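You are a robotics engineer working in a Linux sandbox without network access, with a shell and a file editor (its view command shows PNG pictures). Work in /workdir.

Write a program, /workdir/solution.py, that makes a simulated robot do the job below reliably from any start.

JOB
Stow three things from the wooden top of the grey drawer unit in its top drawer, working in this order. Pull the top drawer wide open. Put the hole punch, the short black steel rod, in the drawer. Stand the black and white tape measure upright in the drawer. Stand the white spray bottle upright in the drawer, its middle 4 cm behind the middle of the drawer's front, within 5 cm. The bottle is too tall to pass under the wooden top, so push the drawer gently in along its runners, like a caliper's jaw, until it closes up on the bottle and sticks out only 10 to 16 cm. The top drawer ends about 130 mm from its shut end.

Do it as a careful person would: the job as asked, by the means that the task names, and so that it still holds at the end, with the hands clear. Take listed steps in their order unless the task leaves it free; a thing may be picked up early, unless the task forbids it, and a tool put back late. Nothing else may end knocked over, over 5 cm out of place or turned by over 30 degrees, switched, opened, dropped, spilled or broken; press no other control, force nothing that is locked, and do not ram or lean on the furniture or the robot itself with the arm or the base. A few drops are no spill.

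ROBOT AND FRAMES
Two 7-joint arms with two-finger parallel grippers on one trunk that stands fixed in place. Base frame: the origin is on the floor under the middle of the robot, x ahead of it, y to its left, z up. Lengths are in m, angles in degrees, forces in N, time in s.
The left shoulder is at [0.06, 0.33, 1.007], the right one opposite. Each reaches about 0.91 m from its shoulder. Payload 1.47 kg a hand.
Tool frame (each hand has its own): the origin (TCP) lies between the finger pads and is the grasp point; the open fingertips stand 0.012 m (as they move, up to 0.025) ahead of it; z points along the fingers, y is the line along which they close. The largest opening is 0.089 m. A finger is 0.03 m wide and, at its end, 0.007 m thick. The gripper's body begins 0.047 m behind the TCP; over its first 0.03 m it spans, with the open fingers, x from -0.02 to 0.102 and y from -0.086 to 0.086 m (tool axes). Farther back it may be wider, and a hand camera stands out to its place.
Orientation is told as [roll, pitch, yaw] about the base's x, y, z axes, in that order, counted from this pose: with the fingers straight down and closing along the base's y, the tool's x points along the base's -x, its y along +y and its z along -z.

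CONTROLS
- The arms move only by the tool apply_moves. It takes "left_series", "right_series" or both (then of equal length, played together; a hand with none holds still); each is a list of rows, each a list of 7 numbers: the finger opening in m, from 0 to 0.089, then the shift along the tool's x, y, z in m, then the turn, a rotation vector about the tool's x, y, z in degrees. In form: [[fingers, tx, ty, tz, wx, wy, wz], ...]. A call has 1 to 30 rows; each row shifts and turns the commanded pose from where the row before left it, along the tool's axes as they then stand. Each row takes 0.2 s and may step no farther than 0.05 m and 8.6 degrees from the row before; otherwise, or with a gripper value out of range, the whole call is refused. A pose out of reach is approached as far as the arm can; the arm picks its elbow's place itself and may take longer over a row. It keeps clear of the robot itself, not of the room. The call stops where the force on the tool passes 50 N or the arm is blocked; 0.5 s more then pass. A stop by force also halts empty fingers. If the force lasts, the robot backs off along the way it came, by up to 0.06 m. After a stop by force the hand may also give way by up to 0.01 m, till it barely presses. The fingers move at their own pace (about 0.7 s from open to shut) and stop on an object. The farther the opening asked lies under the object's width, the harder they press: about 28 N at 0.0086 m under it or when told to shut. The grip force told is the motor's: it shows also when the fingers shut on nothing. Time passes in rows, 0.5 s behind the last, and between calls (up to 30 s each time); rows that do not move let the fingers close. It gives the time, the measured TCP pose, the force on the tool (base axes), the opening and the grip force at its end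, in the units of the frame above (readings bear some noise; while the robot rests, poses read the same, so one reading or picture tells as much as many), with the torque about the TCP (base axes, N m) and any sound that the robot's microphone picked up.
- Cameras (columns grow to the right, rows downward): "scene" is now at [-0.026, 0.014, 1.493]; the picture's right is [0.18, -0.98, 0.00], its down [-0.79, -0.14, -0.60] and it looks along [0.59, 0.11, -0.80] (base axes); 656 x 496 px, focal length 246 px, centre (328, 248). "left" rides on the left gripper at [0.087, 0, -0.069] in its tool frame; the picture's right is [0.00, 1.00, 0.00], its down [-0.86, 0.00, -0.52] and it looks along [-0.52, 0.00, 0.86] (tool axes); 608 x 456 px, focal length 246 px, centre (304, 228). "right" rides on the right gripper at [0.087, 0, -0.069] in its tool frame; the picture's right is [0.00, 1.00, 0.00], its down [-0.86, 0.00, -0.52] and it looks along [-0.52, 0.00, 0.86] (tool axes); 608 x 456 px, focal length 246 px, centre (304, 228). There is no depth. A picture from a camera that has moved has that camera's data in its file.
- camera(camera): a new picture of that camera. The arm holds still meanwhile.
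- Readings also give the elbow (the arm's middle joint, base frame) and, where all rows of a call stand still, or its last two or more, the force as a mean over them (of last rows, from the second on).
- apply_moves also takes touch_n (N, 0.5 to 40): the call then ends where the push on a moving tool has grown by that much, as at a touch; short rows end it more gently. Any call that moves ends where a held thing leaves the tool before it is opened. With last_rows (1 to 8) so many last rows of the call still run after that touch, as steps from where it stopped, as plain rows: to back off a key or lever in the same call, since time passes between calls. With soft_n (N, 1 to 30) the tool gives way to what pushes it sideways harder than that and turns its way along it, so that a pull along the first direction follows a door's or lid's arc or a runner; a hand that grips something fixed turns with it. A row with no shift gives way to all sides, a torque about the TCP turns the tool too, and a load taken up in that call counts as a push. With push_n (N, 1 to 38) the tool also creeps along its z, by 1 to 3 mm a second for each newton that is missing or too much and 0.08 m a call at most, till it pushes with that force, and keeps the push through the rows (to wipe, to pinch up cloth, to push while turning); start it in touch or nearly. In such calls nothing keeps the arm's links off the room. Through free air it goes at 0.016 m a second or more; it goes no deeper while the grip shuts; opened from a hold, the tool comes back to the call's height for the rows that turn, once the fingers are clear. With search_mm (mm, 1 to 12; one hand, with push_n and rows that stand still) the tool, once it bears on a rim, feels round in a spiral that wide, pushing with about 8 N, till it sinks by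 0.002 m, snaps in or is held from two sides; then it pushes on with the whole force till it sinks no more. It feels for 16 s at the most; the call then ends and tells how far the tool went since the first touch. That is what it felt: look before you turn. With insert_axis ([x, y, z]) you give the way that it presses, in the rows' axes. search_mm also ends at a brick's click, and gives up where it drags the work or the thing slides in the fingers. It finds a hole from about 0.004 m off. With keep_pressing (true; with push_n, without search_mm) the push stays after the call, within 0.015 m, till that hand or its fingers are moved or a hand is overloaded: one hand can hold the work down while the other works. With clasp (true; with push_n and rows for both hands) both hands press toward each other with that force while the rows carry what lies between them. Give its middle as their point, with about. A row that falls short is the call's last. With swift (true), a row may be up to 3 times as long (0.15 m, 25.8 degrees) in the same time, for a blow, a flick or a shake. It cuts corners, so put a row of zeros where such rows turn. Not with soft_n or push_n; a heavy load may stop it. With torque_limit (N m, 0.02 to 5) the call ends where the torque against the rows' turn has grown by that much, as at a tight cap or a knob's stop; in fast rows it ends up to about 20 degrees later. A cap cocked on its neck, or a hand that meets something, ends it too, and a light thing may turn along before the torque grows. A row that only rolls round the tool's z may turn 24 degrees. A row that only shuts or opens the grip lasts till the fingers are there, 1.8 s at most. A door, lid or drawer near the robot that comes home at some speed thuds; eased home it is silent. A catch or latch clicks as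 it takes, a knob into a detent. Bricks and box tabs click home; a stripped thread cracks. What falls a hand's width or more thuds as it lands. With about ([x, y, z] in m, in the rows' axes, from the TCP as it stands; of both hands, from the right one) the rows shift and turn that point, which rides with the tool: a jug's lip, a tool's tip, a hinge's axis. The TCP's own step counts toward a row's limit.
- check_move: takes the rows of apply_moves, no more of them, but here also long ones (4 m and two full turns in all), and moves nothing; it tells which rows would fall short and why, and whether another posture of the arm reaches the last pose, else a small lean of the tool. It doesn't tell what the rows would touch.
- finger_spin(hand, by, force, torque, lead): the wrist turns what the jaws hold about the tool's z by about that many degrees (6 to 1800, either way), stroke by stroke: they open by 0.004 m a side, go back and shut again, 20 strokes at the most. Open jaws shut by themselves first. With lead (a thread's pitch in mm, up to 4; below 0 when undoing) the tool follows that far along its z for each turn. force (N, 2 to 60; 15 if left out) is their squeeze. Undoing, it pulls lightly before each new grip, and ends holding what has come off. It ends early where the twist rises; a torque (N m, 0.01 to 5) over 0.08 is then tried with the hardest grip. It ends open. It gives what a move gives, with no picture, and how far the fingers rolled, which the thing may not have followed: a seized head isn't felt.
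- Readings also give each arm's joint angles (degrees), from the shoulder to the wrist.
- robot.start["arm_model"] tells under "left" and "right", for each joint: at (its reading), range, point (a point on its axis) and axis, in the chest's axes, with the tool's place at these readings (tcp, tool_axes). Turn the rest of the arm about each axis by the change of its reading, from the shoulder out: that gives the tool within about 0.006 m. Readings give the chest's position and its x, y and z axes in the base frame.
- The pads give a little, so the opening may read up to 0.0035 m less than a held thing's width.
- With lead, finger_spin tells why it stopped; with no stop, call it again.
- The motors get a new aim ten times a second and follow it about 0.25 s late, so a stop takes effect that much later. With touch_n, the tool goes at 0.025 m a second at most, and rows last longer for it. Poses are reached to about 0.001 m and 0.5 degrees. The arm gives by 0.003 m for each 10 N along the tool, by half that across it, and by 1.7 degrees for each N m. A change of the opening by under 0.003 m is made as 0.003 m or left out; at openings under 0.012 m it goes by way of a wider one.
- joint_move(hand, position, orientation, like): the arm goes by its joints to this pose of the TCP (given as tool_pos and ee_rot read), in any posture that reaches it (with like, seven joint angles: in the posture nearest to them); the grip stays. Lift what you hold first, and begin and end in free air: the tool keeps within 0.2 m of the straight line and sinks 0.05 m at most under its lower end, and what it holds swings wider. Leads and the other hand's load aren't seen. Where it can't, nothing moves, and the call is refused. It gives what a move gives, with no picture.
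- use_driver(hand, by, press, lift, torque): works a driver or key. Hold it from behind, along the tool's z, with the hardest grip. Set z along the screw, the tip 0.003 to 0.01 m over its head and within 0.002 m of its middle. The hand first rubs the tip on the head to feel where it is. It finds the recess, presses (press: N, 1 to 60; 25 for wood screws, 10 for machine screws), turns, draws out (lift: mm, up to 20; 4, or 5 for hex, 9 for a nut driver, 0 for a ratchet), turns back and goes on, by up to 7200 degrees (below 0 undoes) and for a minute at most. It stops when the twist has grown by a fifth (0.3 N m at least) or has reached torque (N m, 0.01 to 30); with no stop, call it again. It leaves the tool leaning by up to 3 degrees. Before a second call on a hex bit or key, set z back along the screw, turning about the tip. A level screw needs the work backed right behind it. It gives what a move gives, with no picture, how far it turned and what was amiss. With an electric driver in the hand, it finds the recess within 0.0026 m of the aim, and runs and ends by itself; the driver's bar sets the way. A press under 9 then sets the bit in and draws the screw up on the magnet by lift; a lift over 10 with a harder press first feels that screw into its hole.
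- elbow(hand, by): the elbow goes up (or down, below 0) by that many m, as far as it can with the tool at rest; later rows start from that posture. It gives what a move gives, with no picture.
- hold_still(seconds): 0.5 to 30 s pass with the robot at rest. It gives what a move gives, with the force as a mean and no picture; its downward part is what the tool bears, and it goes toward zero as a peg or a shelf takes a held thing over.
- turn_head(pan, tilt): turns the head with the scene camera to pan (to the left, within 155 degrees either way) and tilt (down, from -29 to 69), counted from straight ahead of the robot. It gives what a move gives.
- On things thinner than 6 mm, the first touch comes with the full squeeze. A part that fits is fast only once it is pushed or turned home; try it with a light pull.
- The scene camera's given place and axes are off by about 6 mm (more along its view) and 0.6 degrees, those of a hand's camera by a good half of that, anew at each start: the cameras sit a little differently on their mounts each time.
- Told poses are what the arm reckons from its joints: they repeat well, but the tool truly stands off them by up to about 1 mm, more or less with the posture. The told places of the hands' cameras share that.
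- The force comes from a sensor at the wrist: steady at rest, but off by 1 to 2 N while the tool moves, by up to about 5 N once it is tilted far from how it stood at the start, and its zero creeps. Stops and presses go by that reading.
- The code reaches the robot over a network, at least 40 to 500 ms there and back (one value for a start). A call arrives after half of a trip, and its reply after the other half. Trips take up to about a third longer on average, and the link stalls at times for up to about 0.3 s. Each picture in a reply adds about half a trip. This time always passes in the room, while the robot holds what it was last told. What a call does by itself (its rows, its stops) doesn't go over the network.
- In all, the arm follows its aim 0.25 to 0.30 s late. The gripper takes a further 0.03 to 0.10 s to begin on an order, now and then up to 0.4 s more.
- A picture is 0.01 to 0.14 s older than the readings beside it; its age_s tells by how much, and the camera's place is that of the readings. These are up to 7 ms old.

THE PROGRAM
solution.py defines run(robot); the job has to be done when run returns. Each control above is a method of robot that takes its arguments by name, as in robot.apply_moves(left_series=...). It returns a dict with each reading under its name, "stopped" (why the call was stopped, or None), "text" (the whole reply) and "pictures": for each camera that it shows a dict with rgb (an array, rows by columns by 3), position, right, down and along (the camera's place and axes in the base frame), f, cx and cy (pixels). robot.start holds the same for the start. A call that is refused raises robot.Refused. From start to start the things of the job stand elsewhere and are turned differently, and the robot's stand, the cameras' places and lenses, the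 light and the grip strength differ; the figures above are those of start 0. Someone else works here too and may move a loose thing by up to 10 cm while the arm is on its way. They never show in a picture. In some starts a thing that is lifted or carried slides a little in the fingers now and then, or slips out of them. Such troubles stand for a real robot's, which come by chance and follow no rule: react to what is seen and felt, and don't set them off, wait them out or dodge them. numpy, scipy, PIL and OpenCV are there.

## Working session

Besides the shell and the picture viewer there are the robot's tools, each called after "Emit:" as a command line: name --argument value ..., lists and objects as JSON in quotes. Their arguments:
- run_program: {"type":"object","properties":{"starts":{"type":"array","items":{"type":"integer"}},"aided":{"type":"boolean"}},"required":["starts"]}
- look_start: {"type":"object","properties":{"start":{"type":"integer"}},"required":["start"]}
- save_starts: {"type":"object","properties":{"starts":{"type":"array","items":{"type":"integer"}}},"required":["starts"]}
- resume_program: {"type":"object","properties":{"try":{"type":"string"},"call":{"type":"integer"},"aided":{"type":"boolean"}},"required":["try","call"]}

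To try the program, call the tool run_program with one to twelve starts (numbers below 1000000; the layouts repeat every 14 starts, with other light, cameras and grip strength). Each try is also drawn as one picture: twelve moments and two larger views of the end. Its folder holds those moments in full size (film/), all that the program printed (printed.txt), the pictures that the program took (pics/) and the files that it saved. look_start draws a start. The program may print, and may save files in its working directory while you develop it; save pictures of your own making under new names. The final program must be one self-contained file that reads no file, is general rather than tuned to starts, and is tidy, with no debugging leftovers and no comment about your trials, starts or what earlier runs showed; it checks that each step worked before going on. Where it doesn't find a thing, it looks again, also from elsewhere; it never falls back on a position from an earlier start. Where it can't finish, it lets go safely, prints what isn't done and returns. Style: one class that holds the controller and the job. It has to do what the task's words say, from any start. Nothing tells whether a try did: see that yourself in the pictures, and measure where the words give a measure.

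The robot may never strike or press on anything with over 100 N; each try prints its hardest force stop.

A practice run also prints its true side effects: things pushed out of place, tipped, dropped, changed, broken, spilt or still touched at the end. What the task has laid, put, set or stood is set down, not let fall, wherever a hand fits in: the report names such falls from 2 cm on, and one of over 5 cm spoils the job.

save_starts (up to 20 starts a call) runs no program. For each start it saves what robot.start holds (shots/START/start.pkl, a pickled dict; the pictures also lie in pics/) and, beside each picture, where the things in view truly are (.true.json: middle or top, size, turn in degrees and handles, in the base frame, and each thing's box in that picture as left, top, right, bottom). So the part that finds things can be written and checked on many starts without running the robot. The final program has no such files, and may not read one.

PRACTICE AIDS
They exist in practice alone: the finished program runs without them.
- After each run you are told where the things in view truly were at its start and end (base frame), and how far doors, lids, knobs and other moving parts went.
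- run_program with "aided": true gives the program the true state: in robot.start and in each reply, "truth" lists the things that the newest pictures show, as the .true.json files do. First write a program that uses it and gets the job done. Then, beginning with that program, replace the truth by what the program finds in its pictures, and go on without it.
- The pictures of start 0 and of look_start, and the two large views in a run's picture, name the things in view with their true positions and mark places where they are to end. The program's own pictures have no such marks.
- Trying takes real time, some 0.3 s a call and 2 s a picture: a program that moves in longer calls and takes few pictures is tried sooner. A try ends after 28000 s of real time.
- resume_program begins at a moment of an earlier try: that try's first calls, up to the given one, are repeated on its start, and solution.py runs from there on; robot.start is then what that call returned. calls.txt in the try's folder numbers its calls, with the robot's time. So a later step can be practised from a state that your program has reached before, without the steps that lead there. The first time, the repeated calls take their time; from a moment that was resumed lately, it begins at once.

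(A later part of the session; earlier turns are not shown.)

View /workdir/dev/ver066.png

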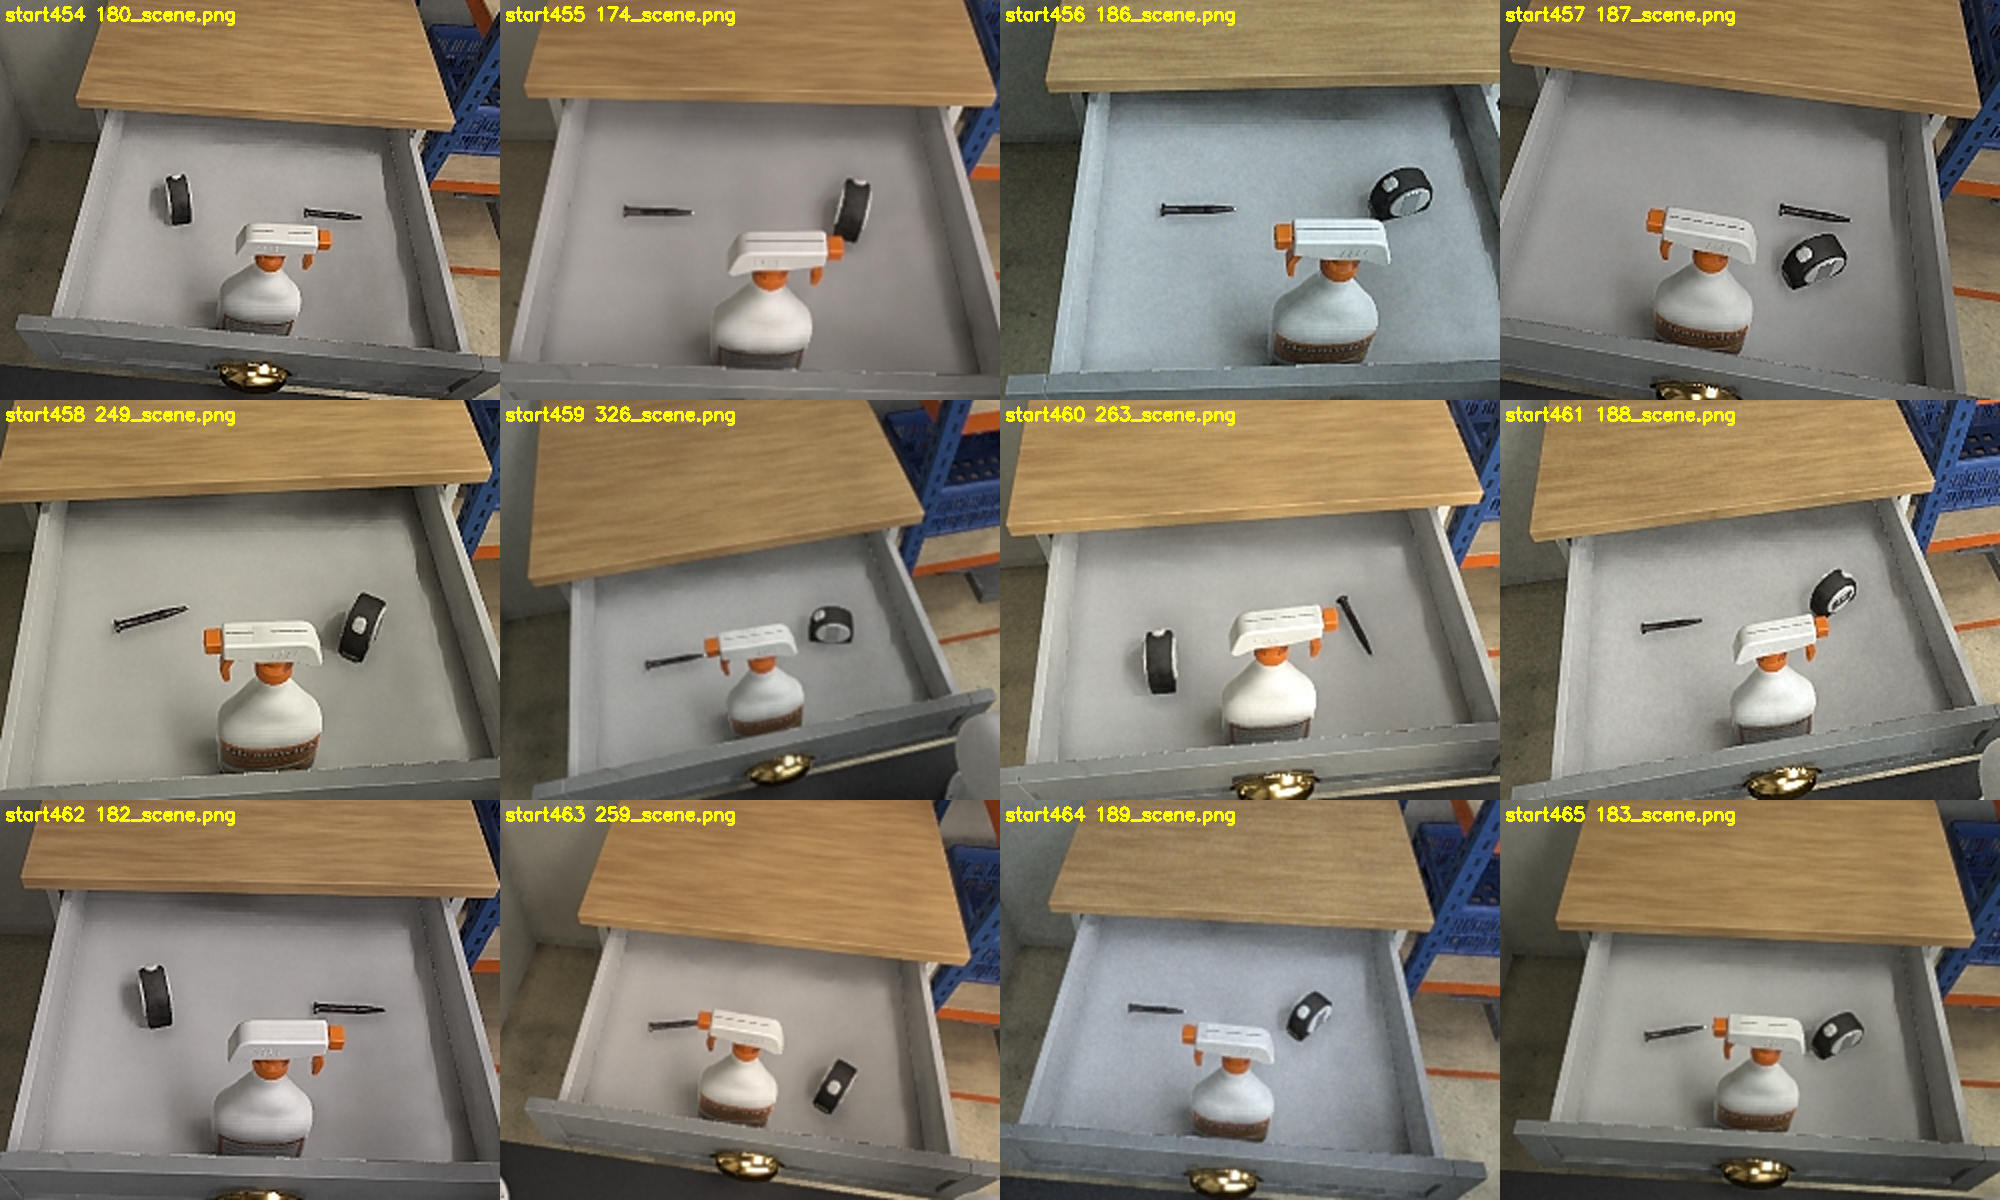

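View /workdir/dev/ver067.png

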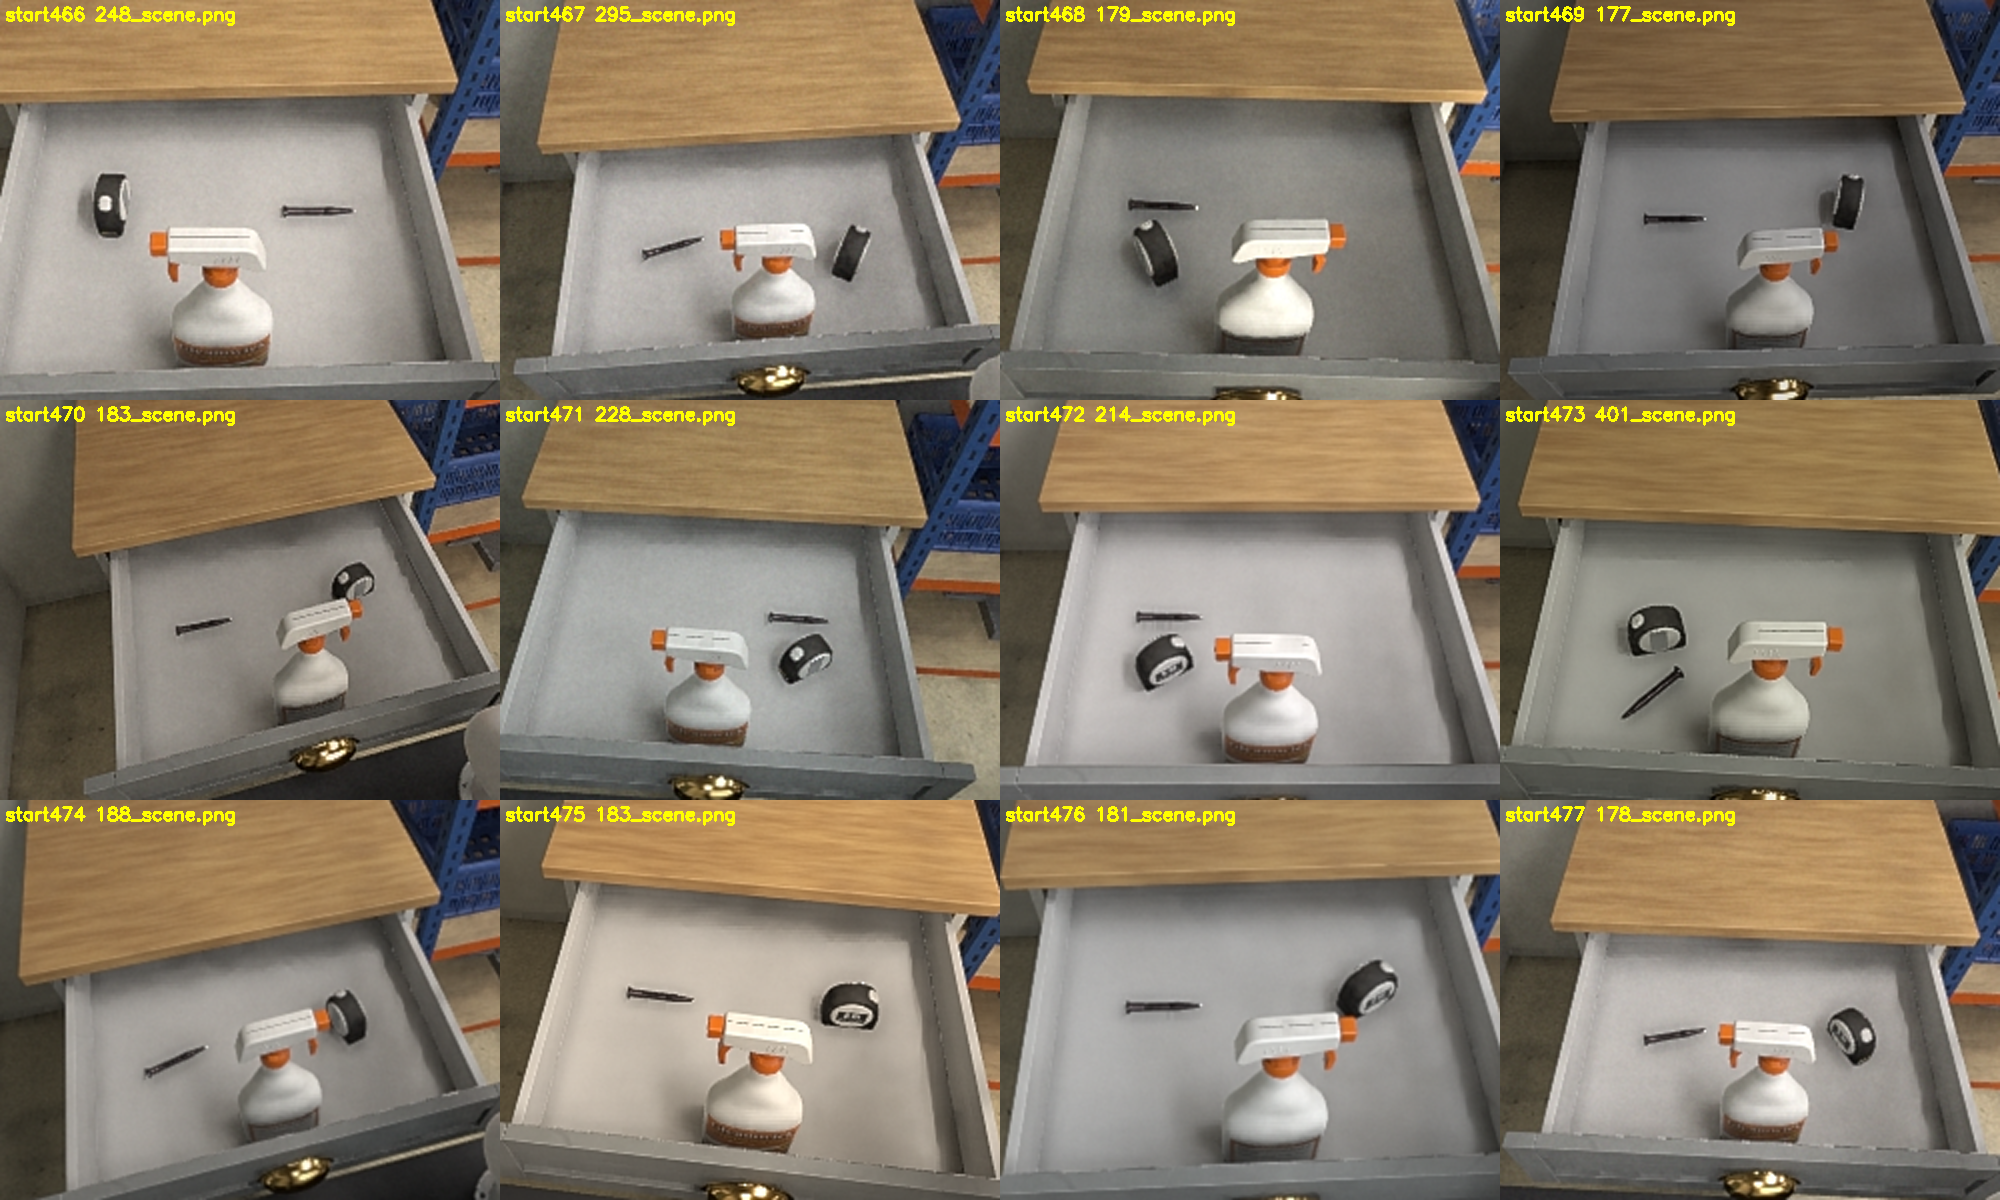

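```bash
cd /workdir/dev; python - <<'E'
import cv2,glob,numpy as np,os
rows=[]
for d in ('066_start458','066_start463','067_start466','067_start467','067_start473','066_start459','066_start460'):
    fs=sorted(glob.glob(f'../runs/{d}/pics/*_scene.png'))[4:-1]
    if len(fs)>10: fs=[fs[int(round(k))] for k in np.linspace(0,len(fs)-1,10)]
    t=[]
    for f in fs:
        im=cv2.imread(f)[70:400,170:520]; im=cv2.resize(im,(233,220),interpolation=cv2.INTER_AREA)
        cv2.putText(im,d[-3:]+' '+os.path.basename(f)[:3],(5,16),0,0.5,(0,255,255),2); t.append(im)
    while len(t)<10: t.append(0*t[0])
    rows.append(np.hstack(t))
cv2.imwrite('slips.png',np.vstack(rows))
E
cd ..; grep -nE "open\(|imwrite|pickle|truth|TODO|debug|print\(|^class |^import|^from" solution.py; grep -n "#" solution.py; python -m pyflakes solution.py 2>&1 | head -3
```

```text
10:import collections
11:import functools
12:import itertools
14:import cv2
15:import numpy as np
16:from numpy.linalg import inv, norm
17:from scipy.spatial.transform import Rotation
260:class Stower:
1418:                print(f"Trouble: {trouble}.")
1427:        print(f"Not done: {'; '.join(left)}." if left else "The job is done.")
20:# ---- Geometry ----
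124:# ---- The robot and the drawer unit ----
144:# ---- The things ----
148:# What a pixel counts for a part's paint, by what lies behind the part and by what the pixel shows: wood, white,
149:# black, orange, a thin dark streak, and more light than its neighbours. The margin round a thing is bare, unlike
150:# that round a shadow.
192:# A thing's frame lies in the middle of its underside, x along its length. "boxes" and "balls" bound it. "rests"
193:# are the ways it can stand or lie. "parts" and "margin" are painted convex bodies, and "mark" is the paint, middle
194:# and radius of its most telling part. To count as seen it needs the "least score" (from afar, from close by) and,
195:# from close by, the "least agreement" (on the top, in the drawer).
275:    # ---- Moving the arms ----
376:    # ---- The robot's shape and the room's ----
473:    # ---- Pictures ----
581:    # ---- Finding the unit ----
628:    # ---- Finding the things ----
870:    # ---- Planning ----
1062:    # ---- The drawer ----
1164:    # ---- Handling the things ----
1362:    # ---- The job ----
python3.13: No module named pyflakes
```

View /workdir/dev/slips.png

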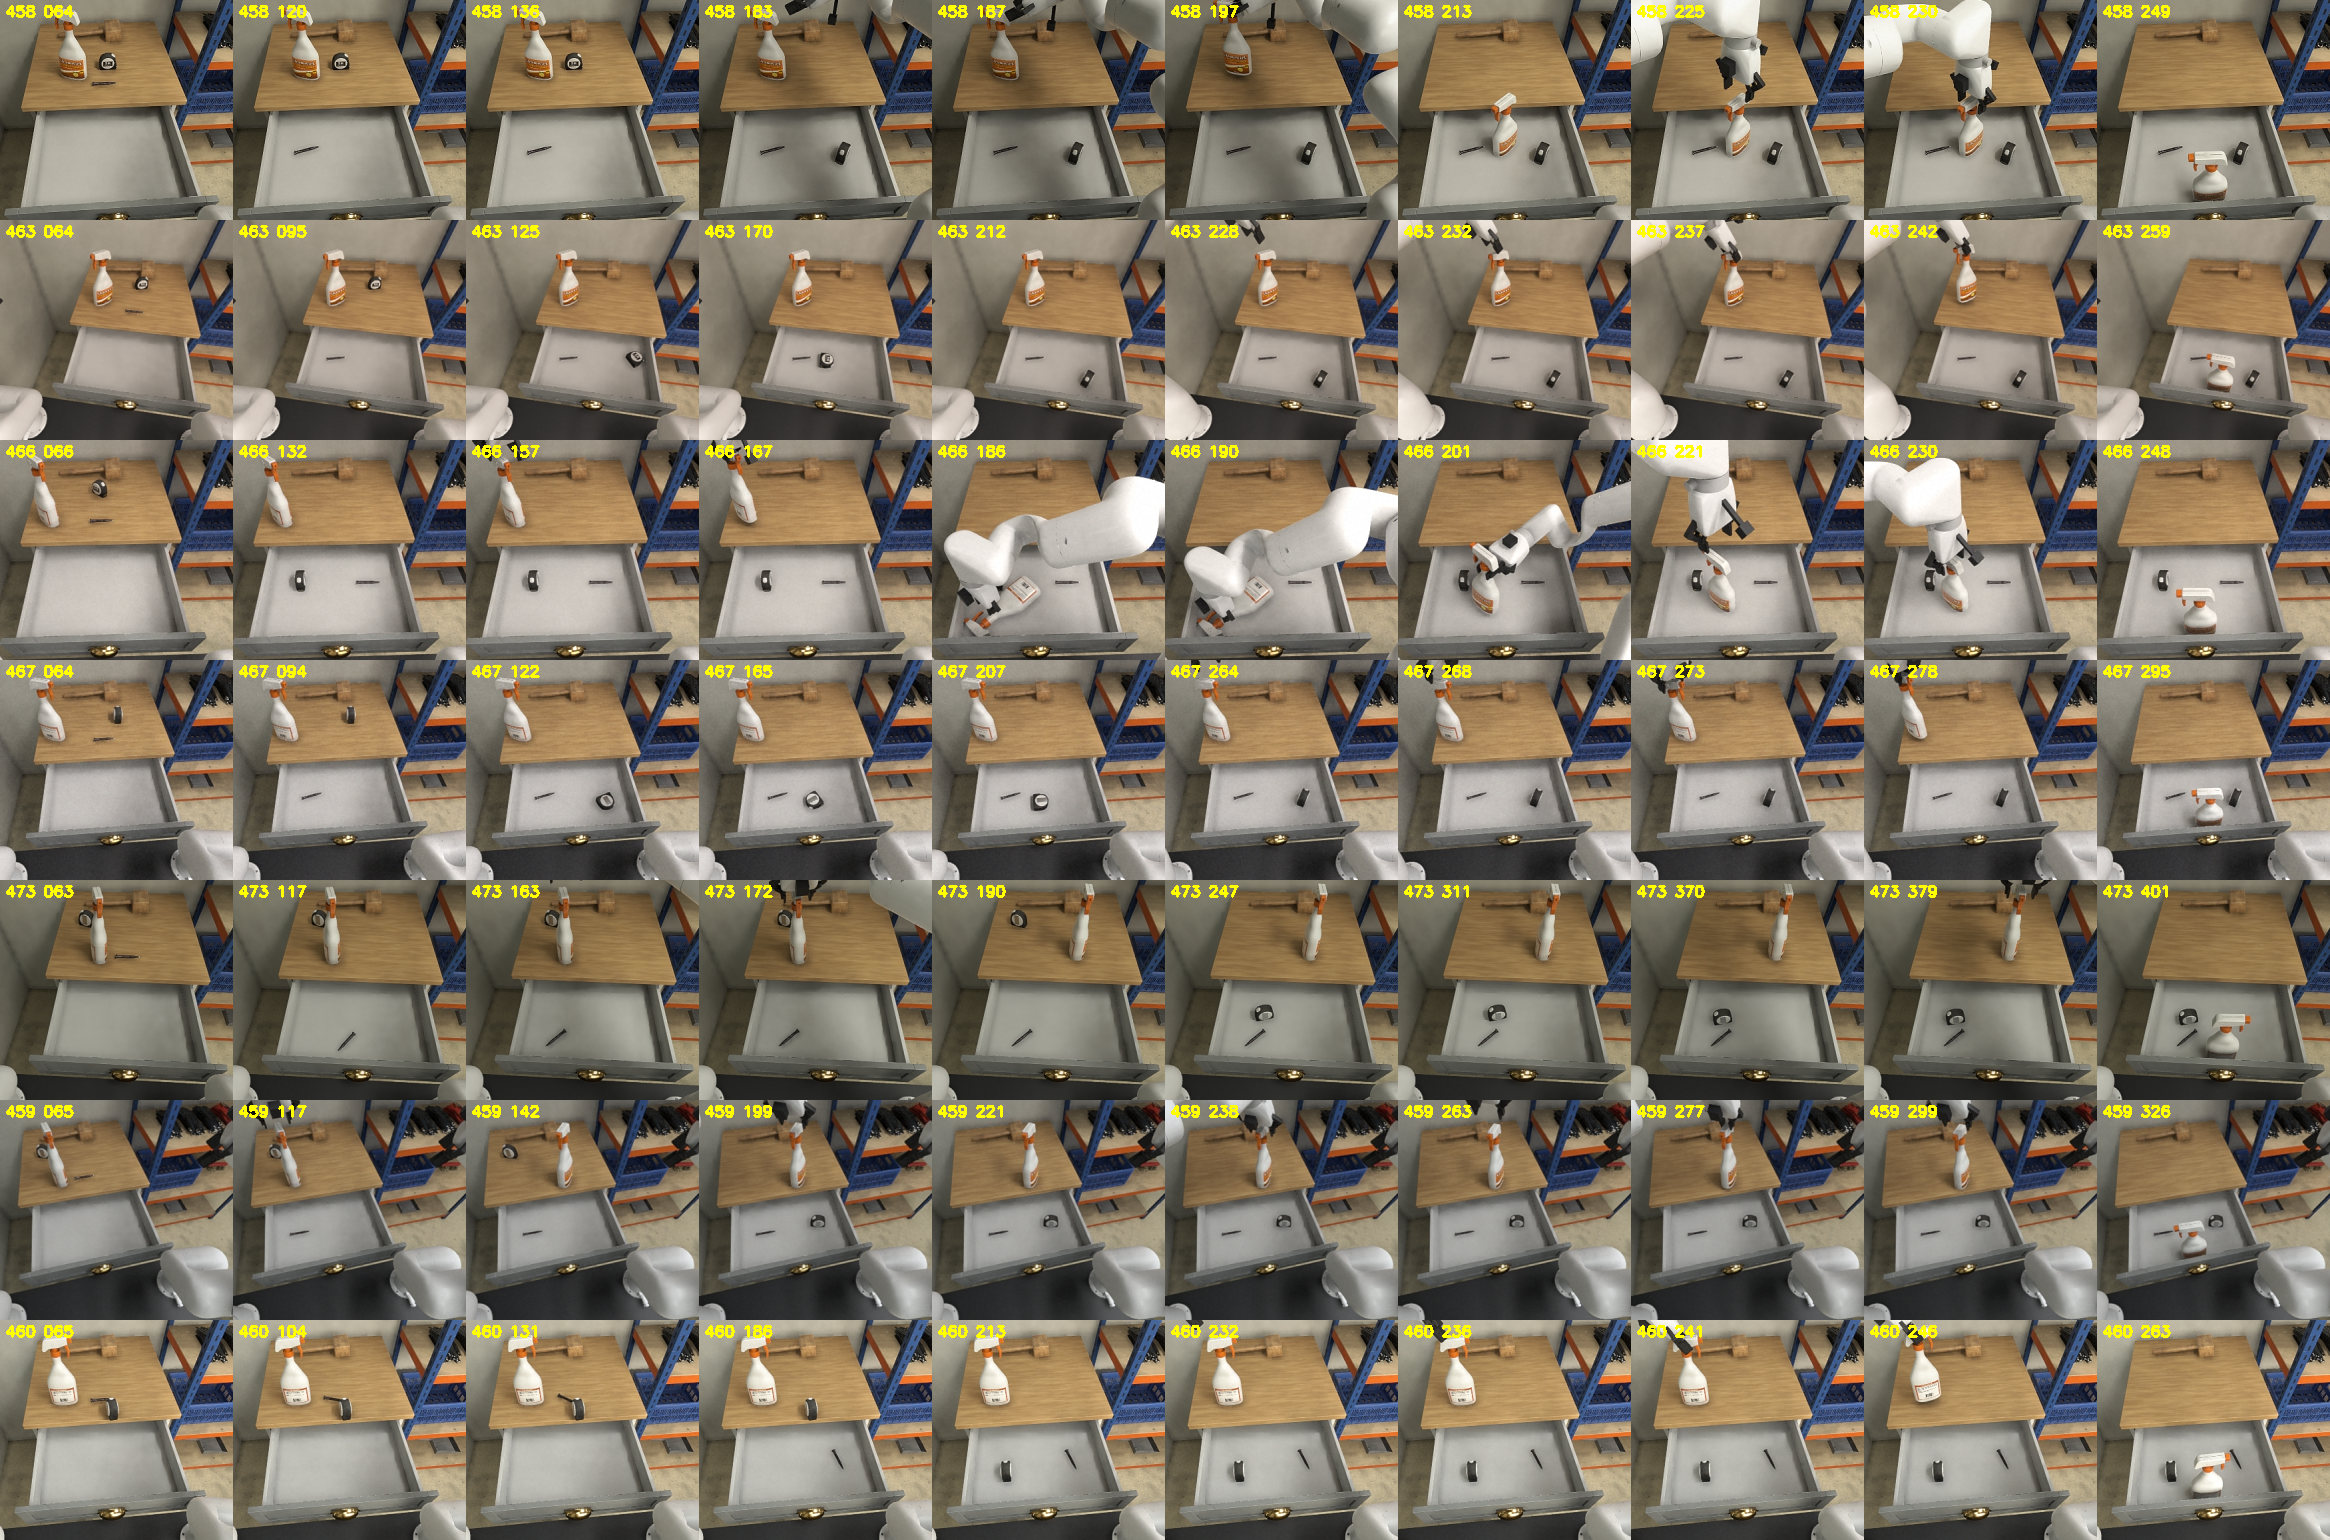

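View /workdir/runs/067_start473/film.png

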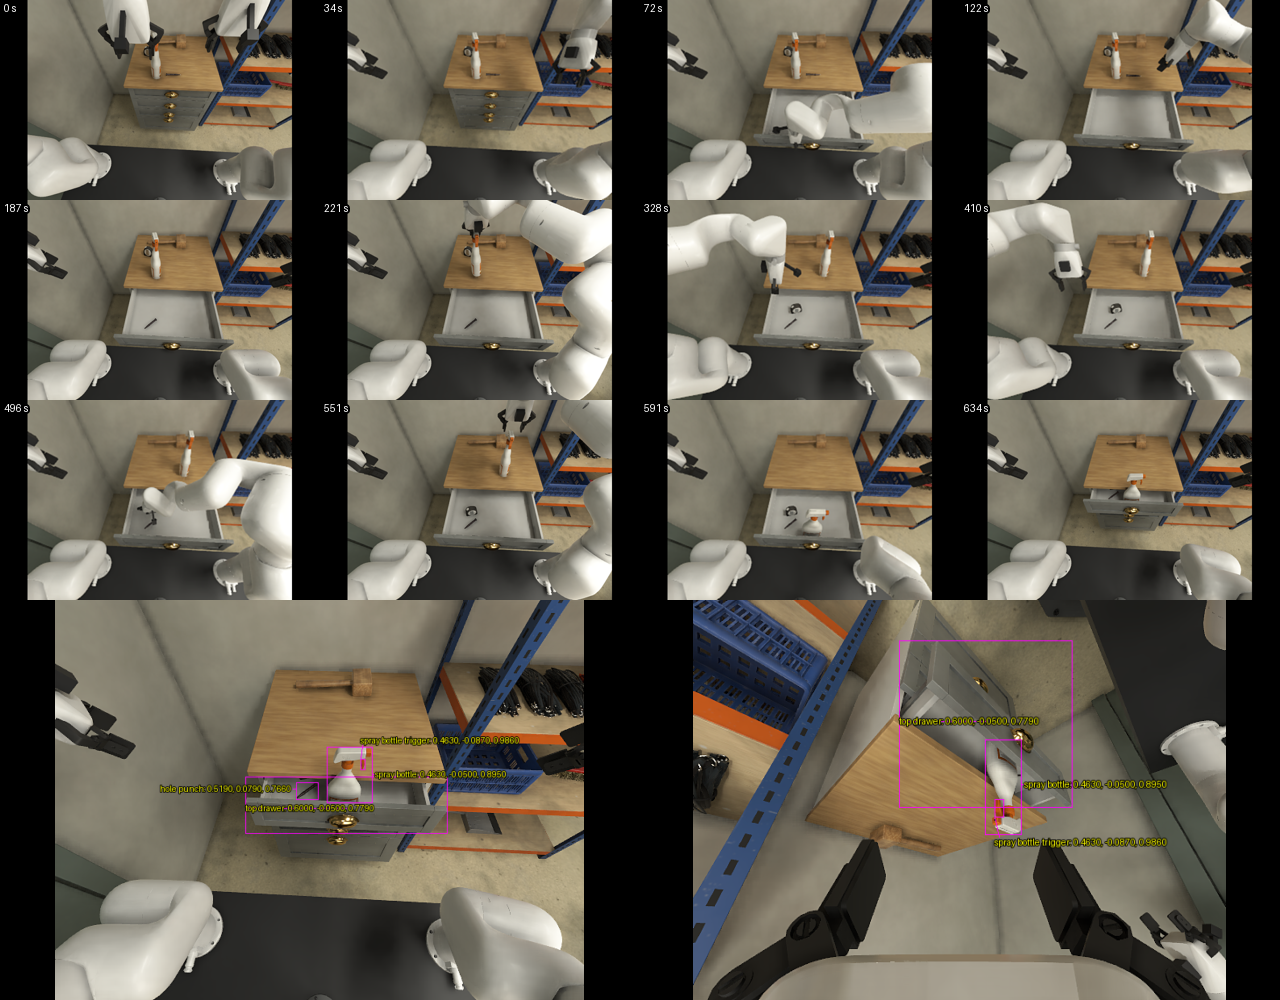

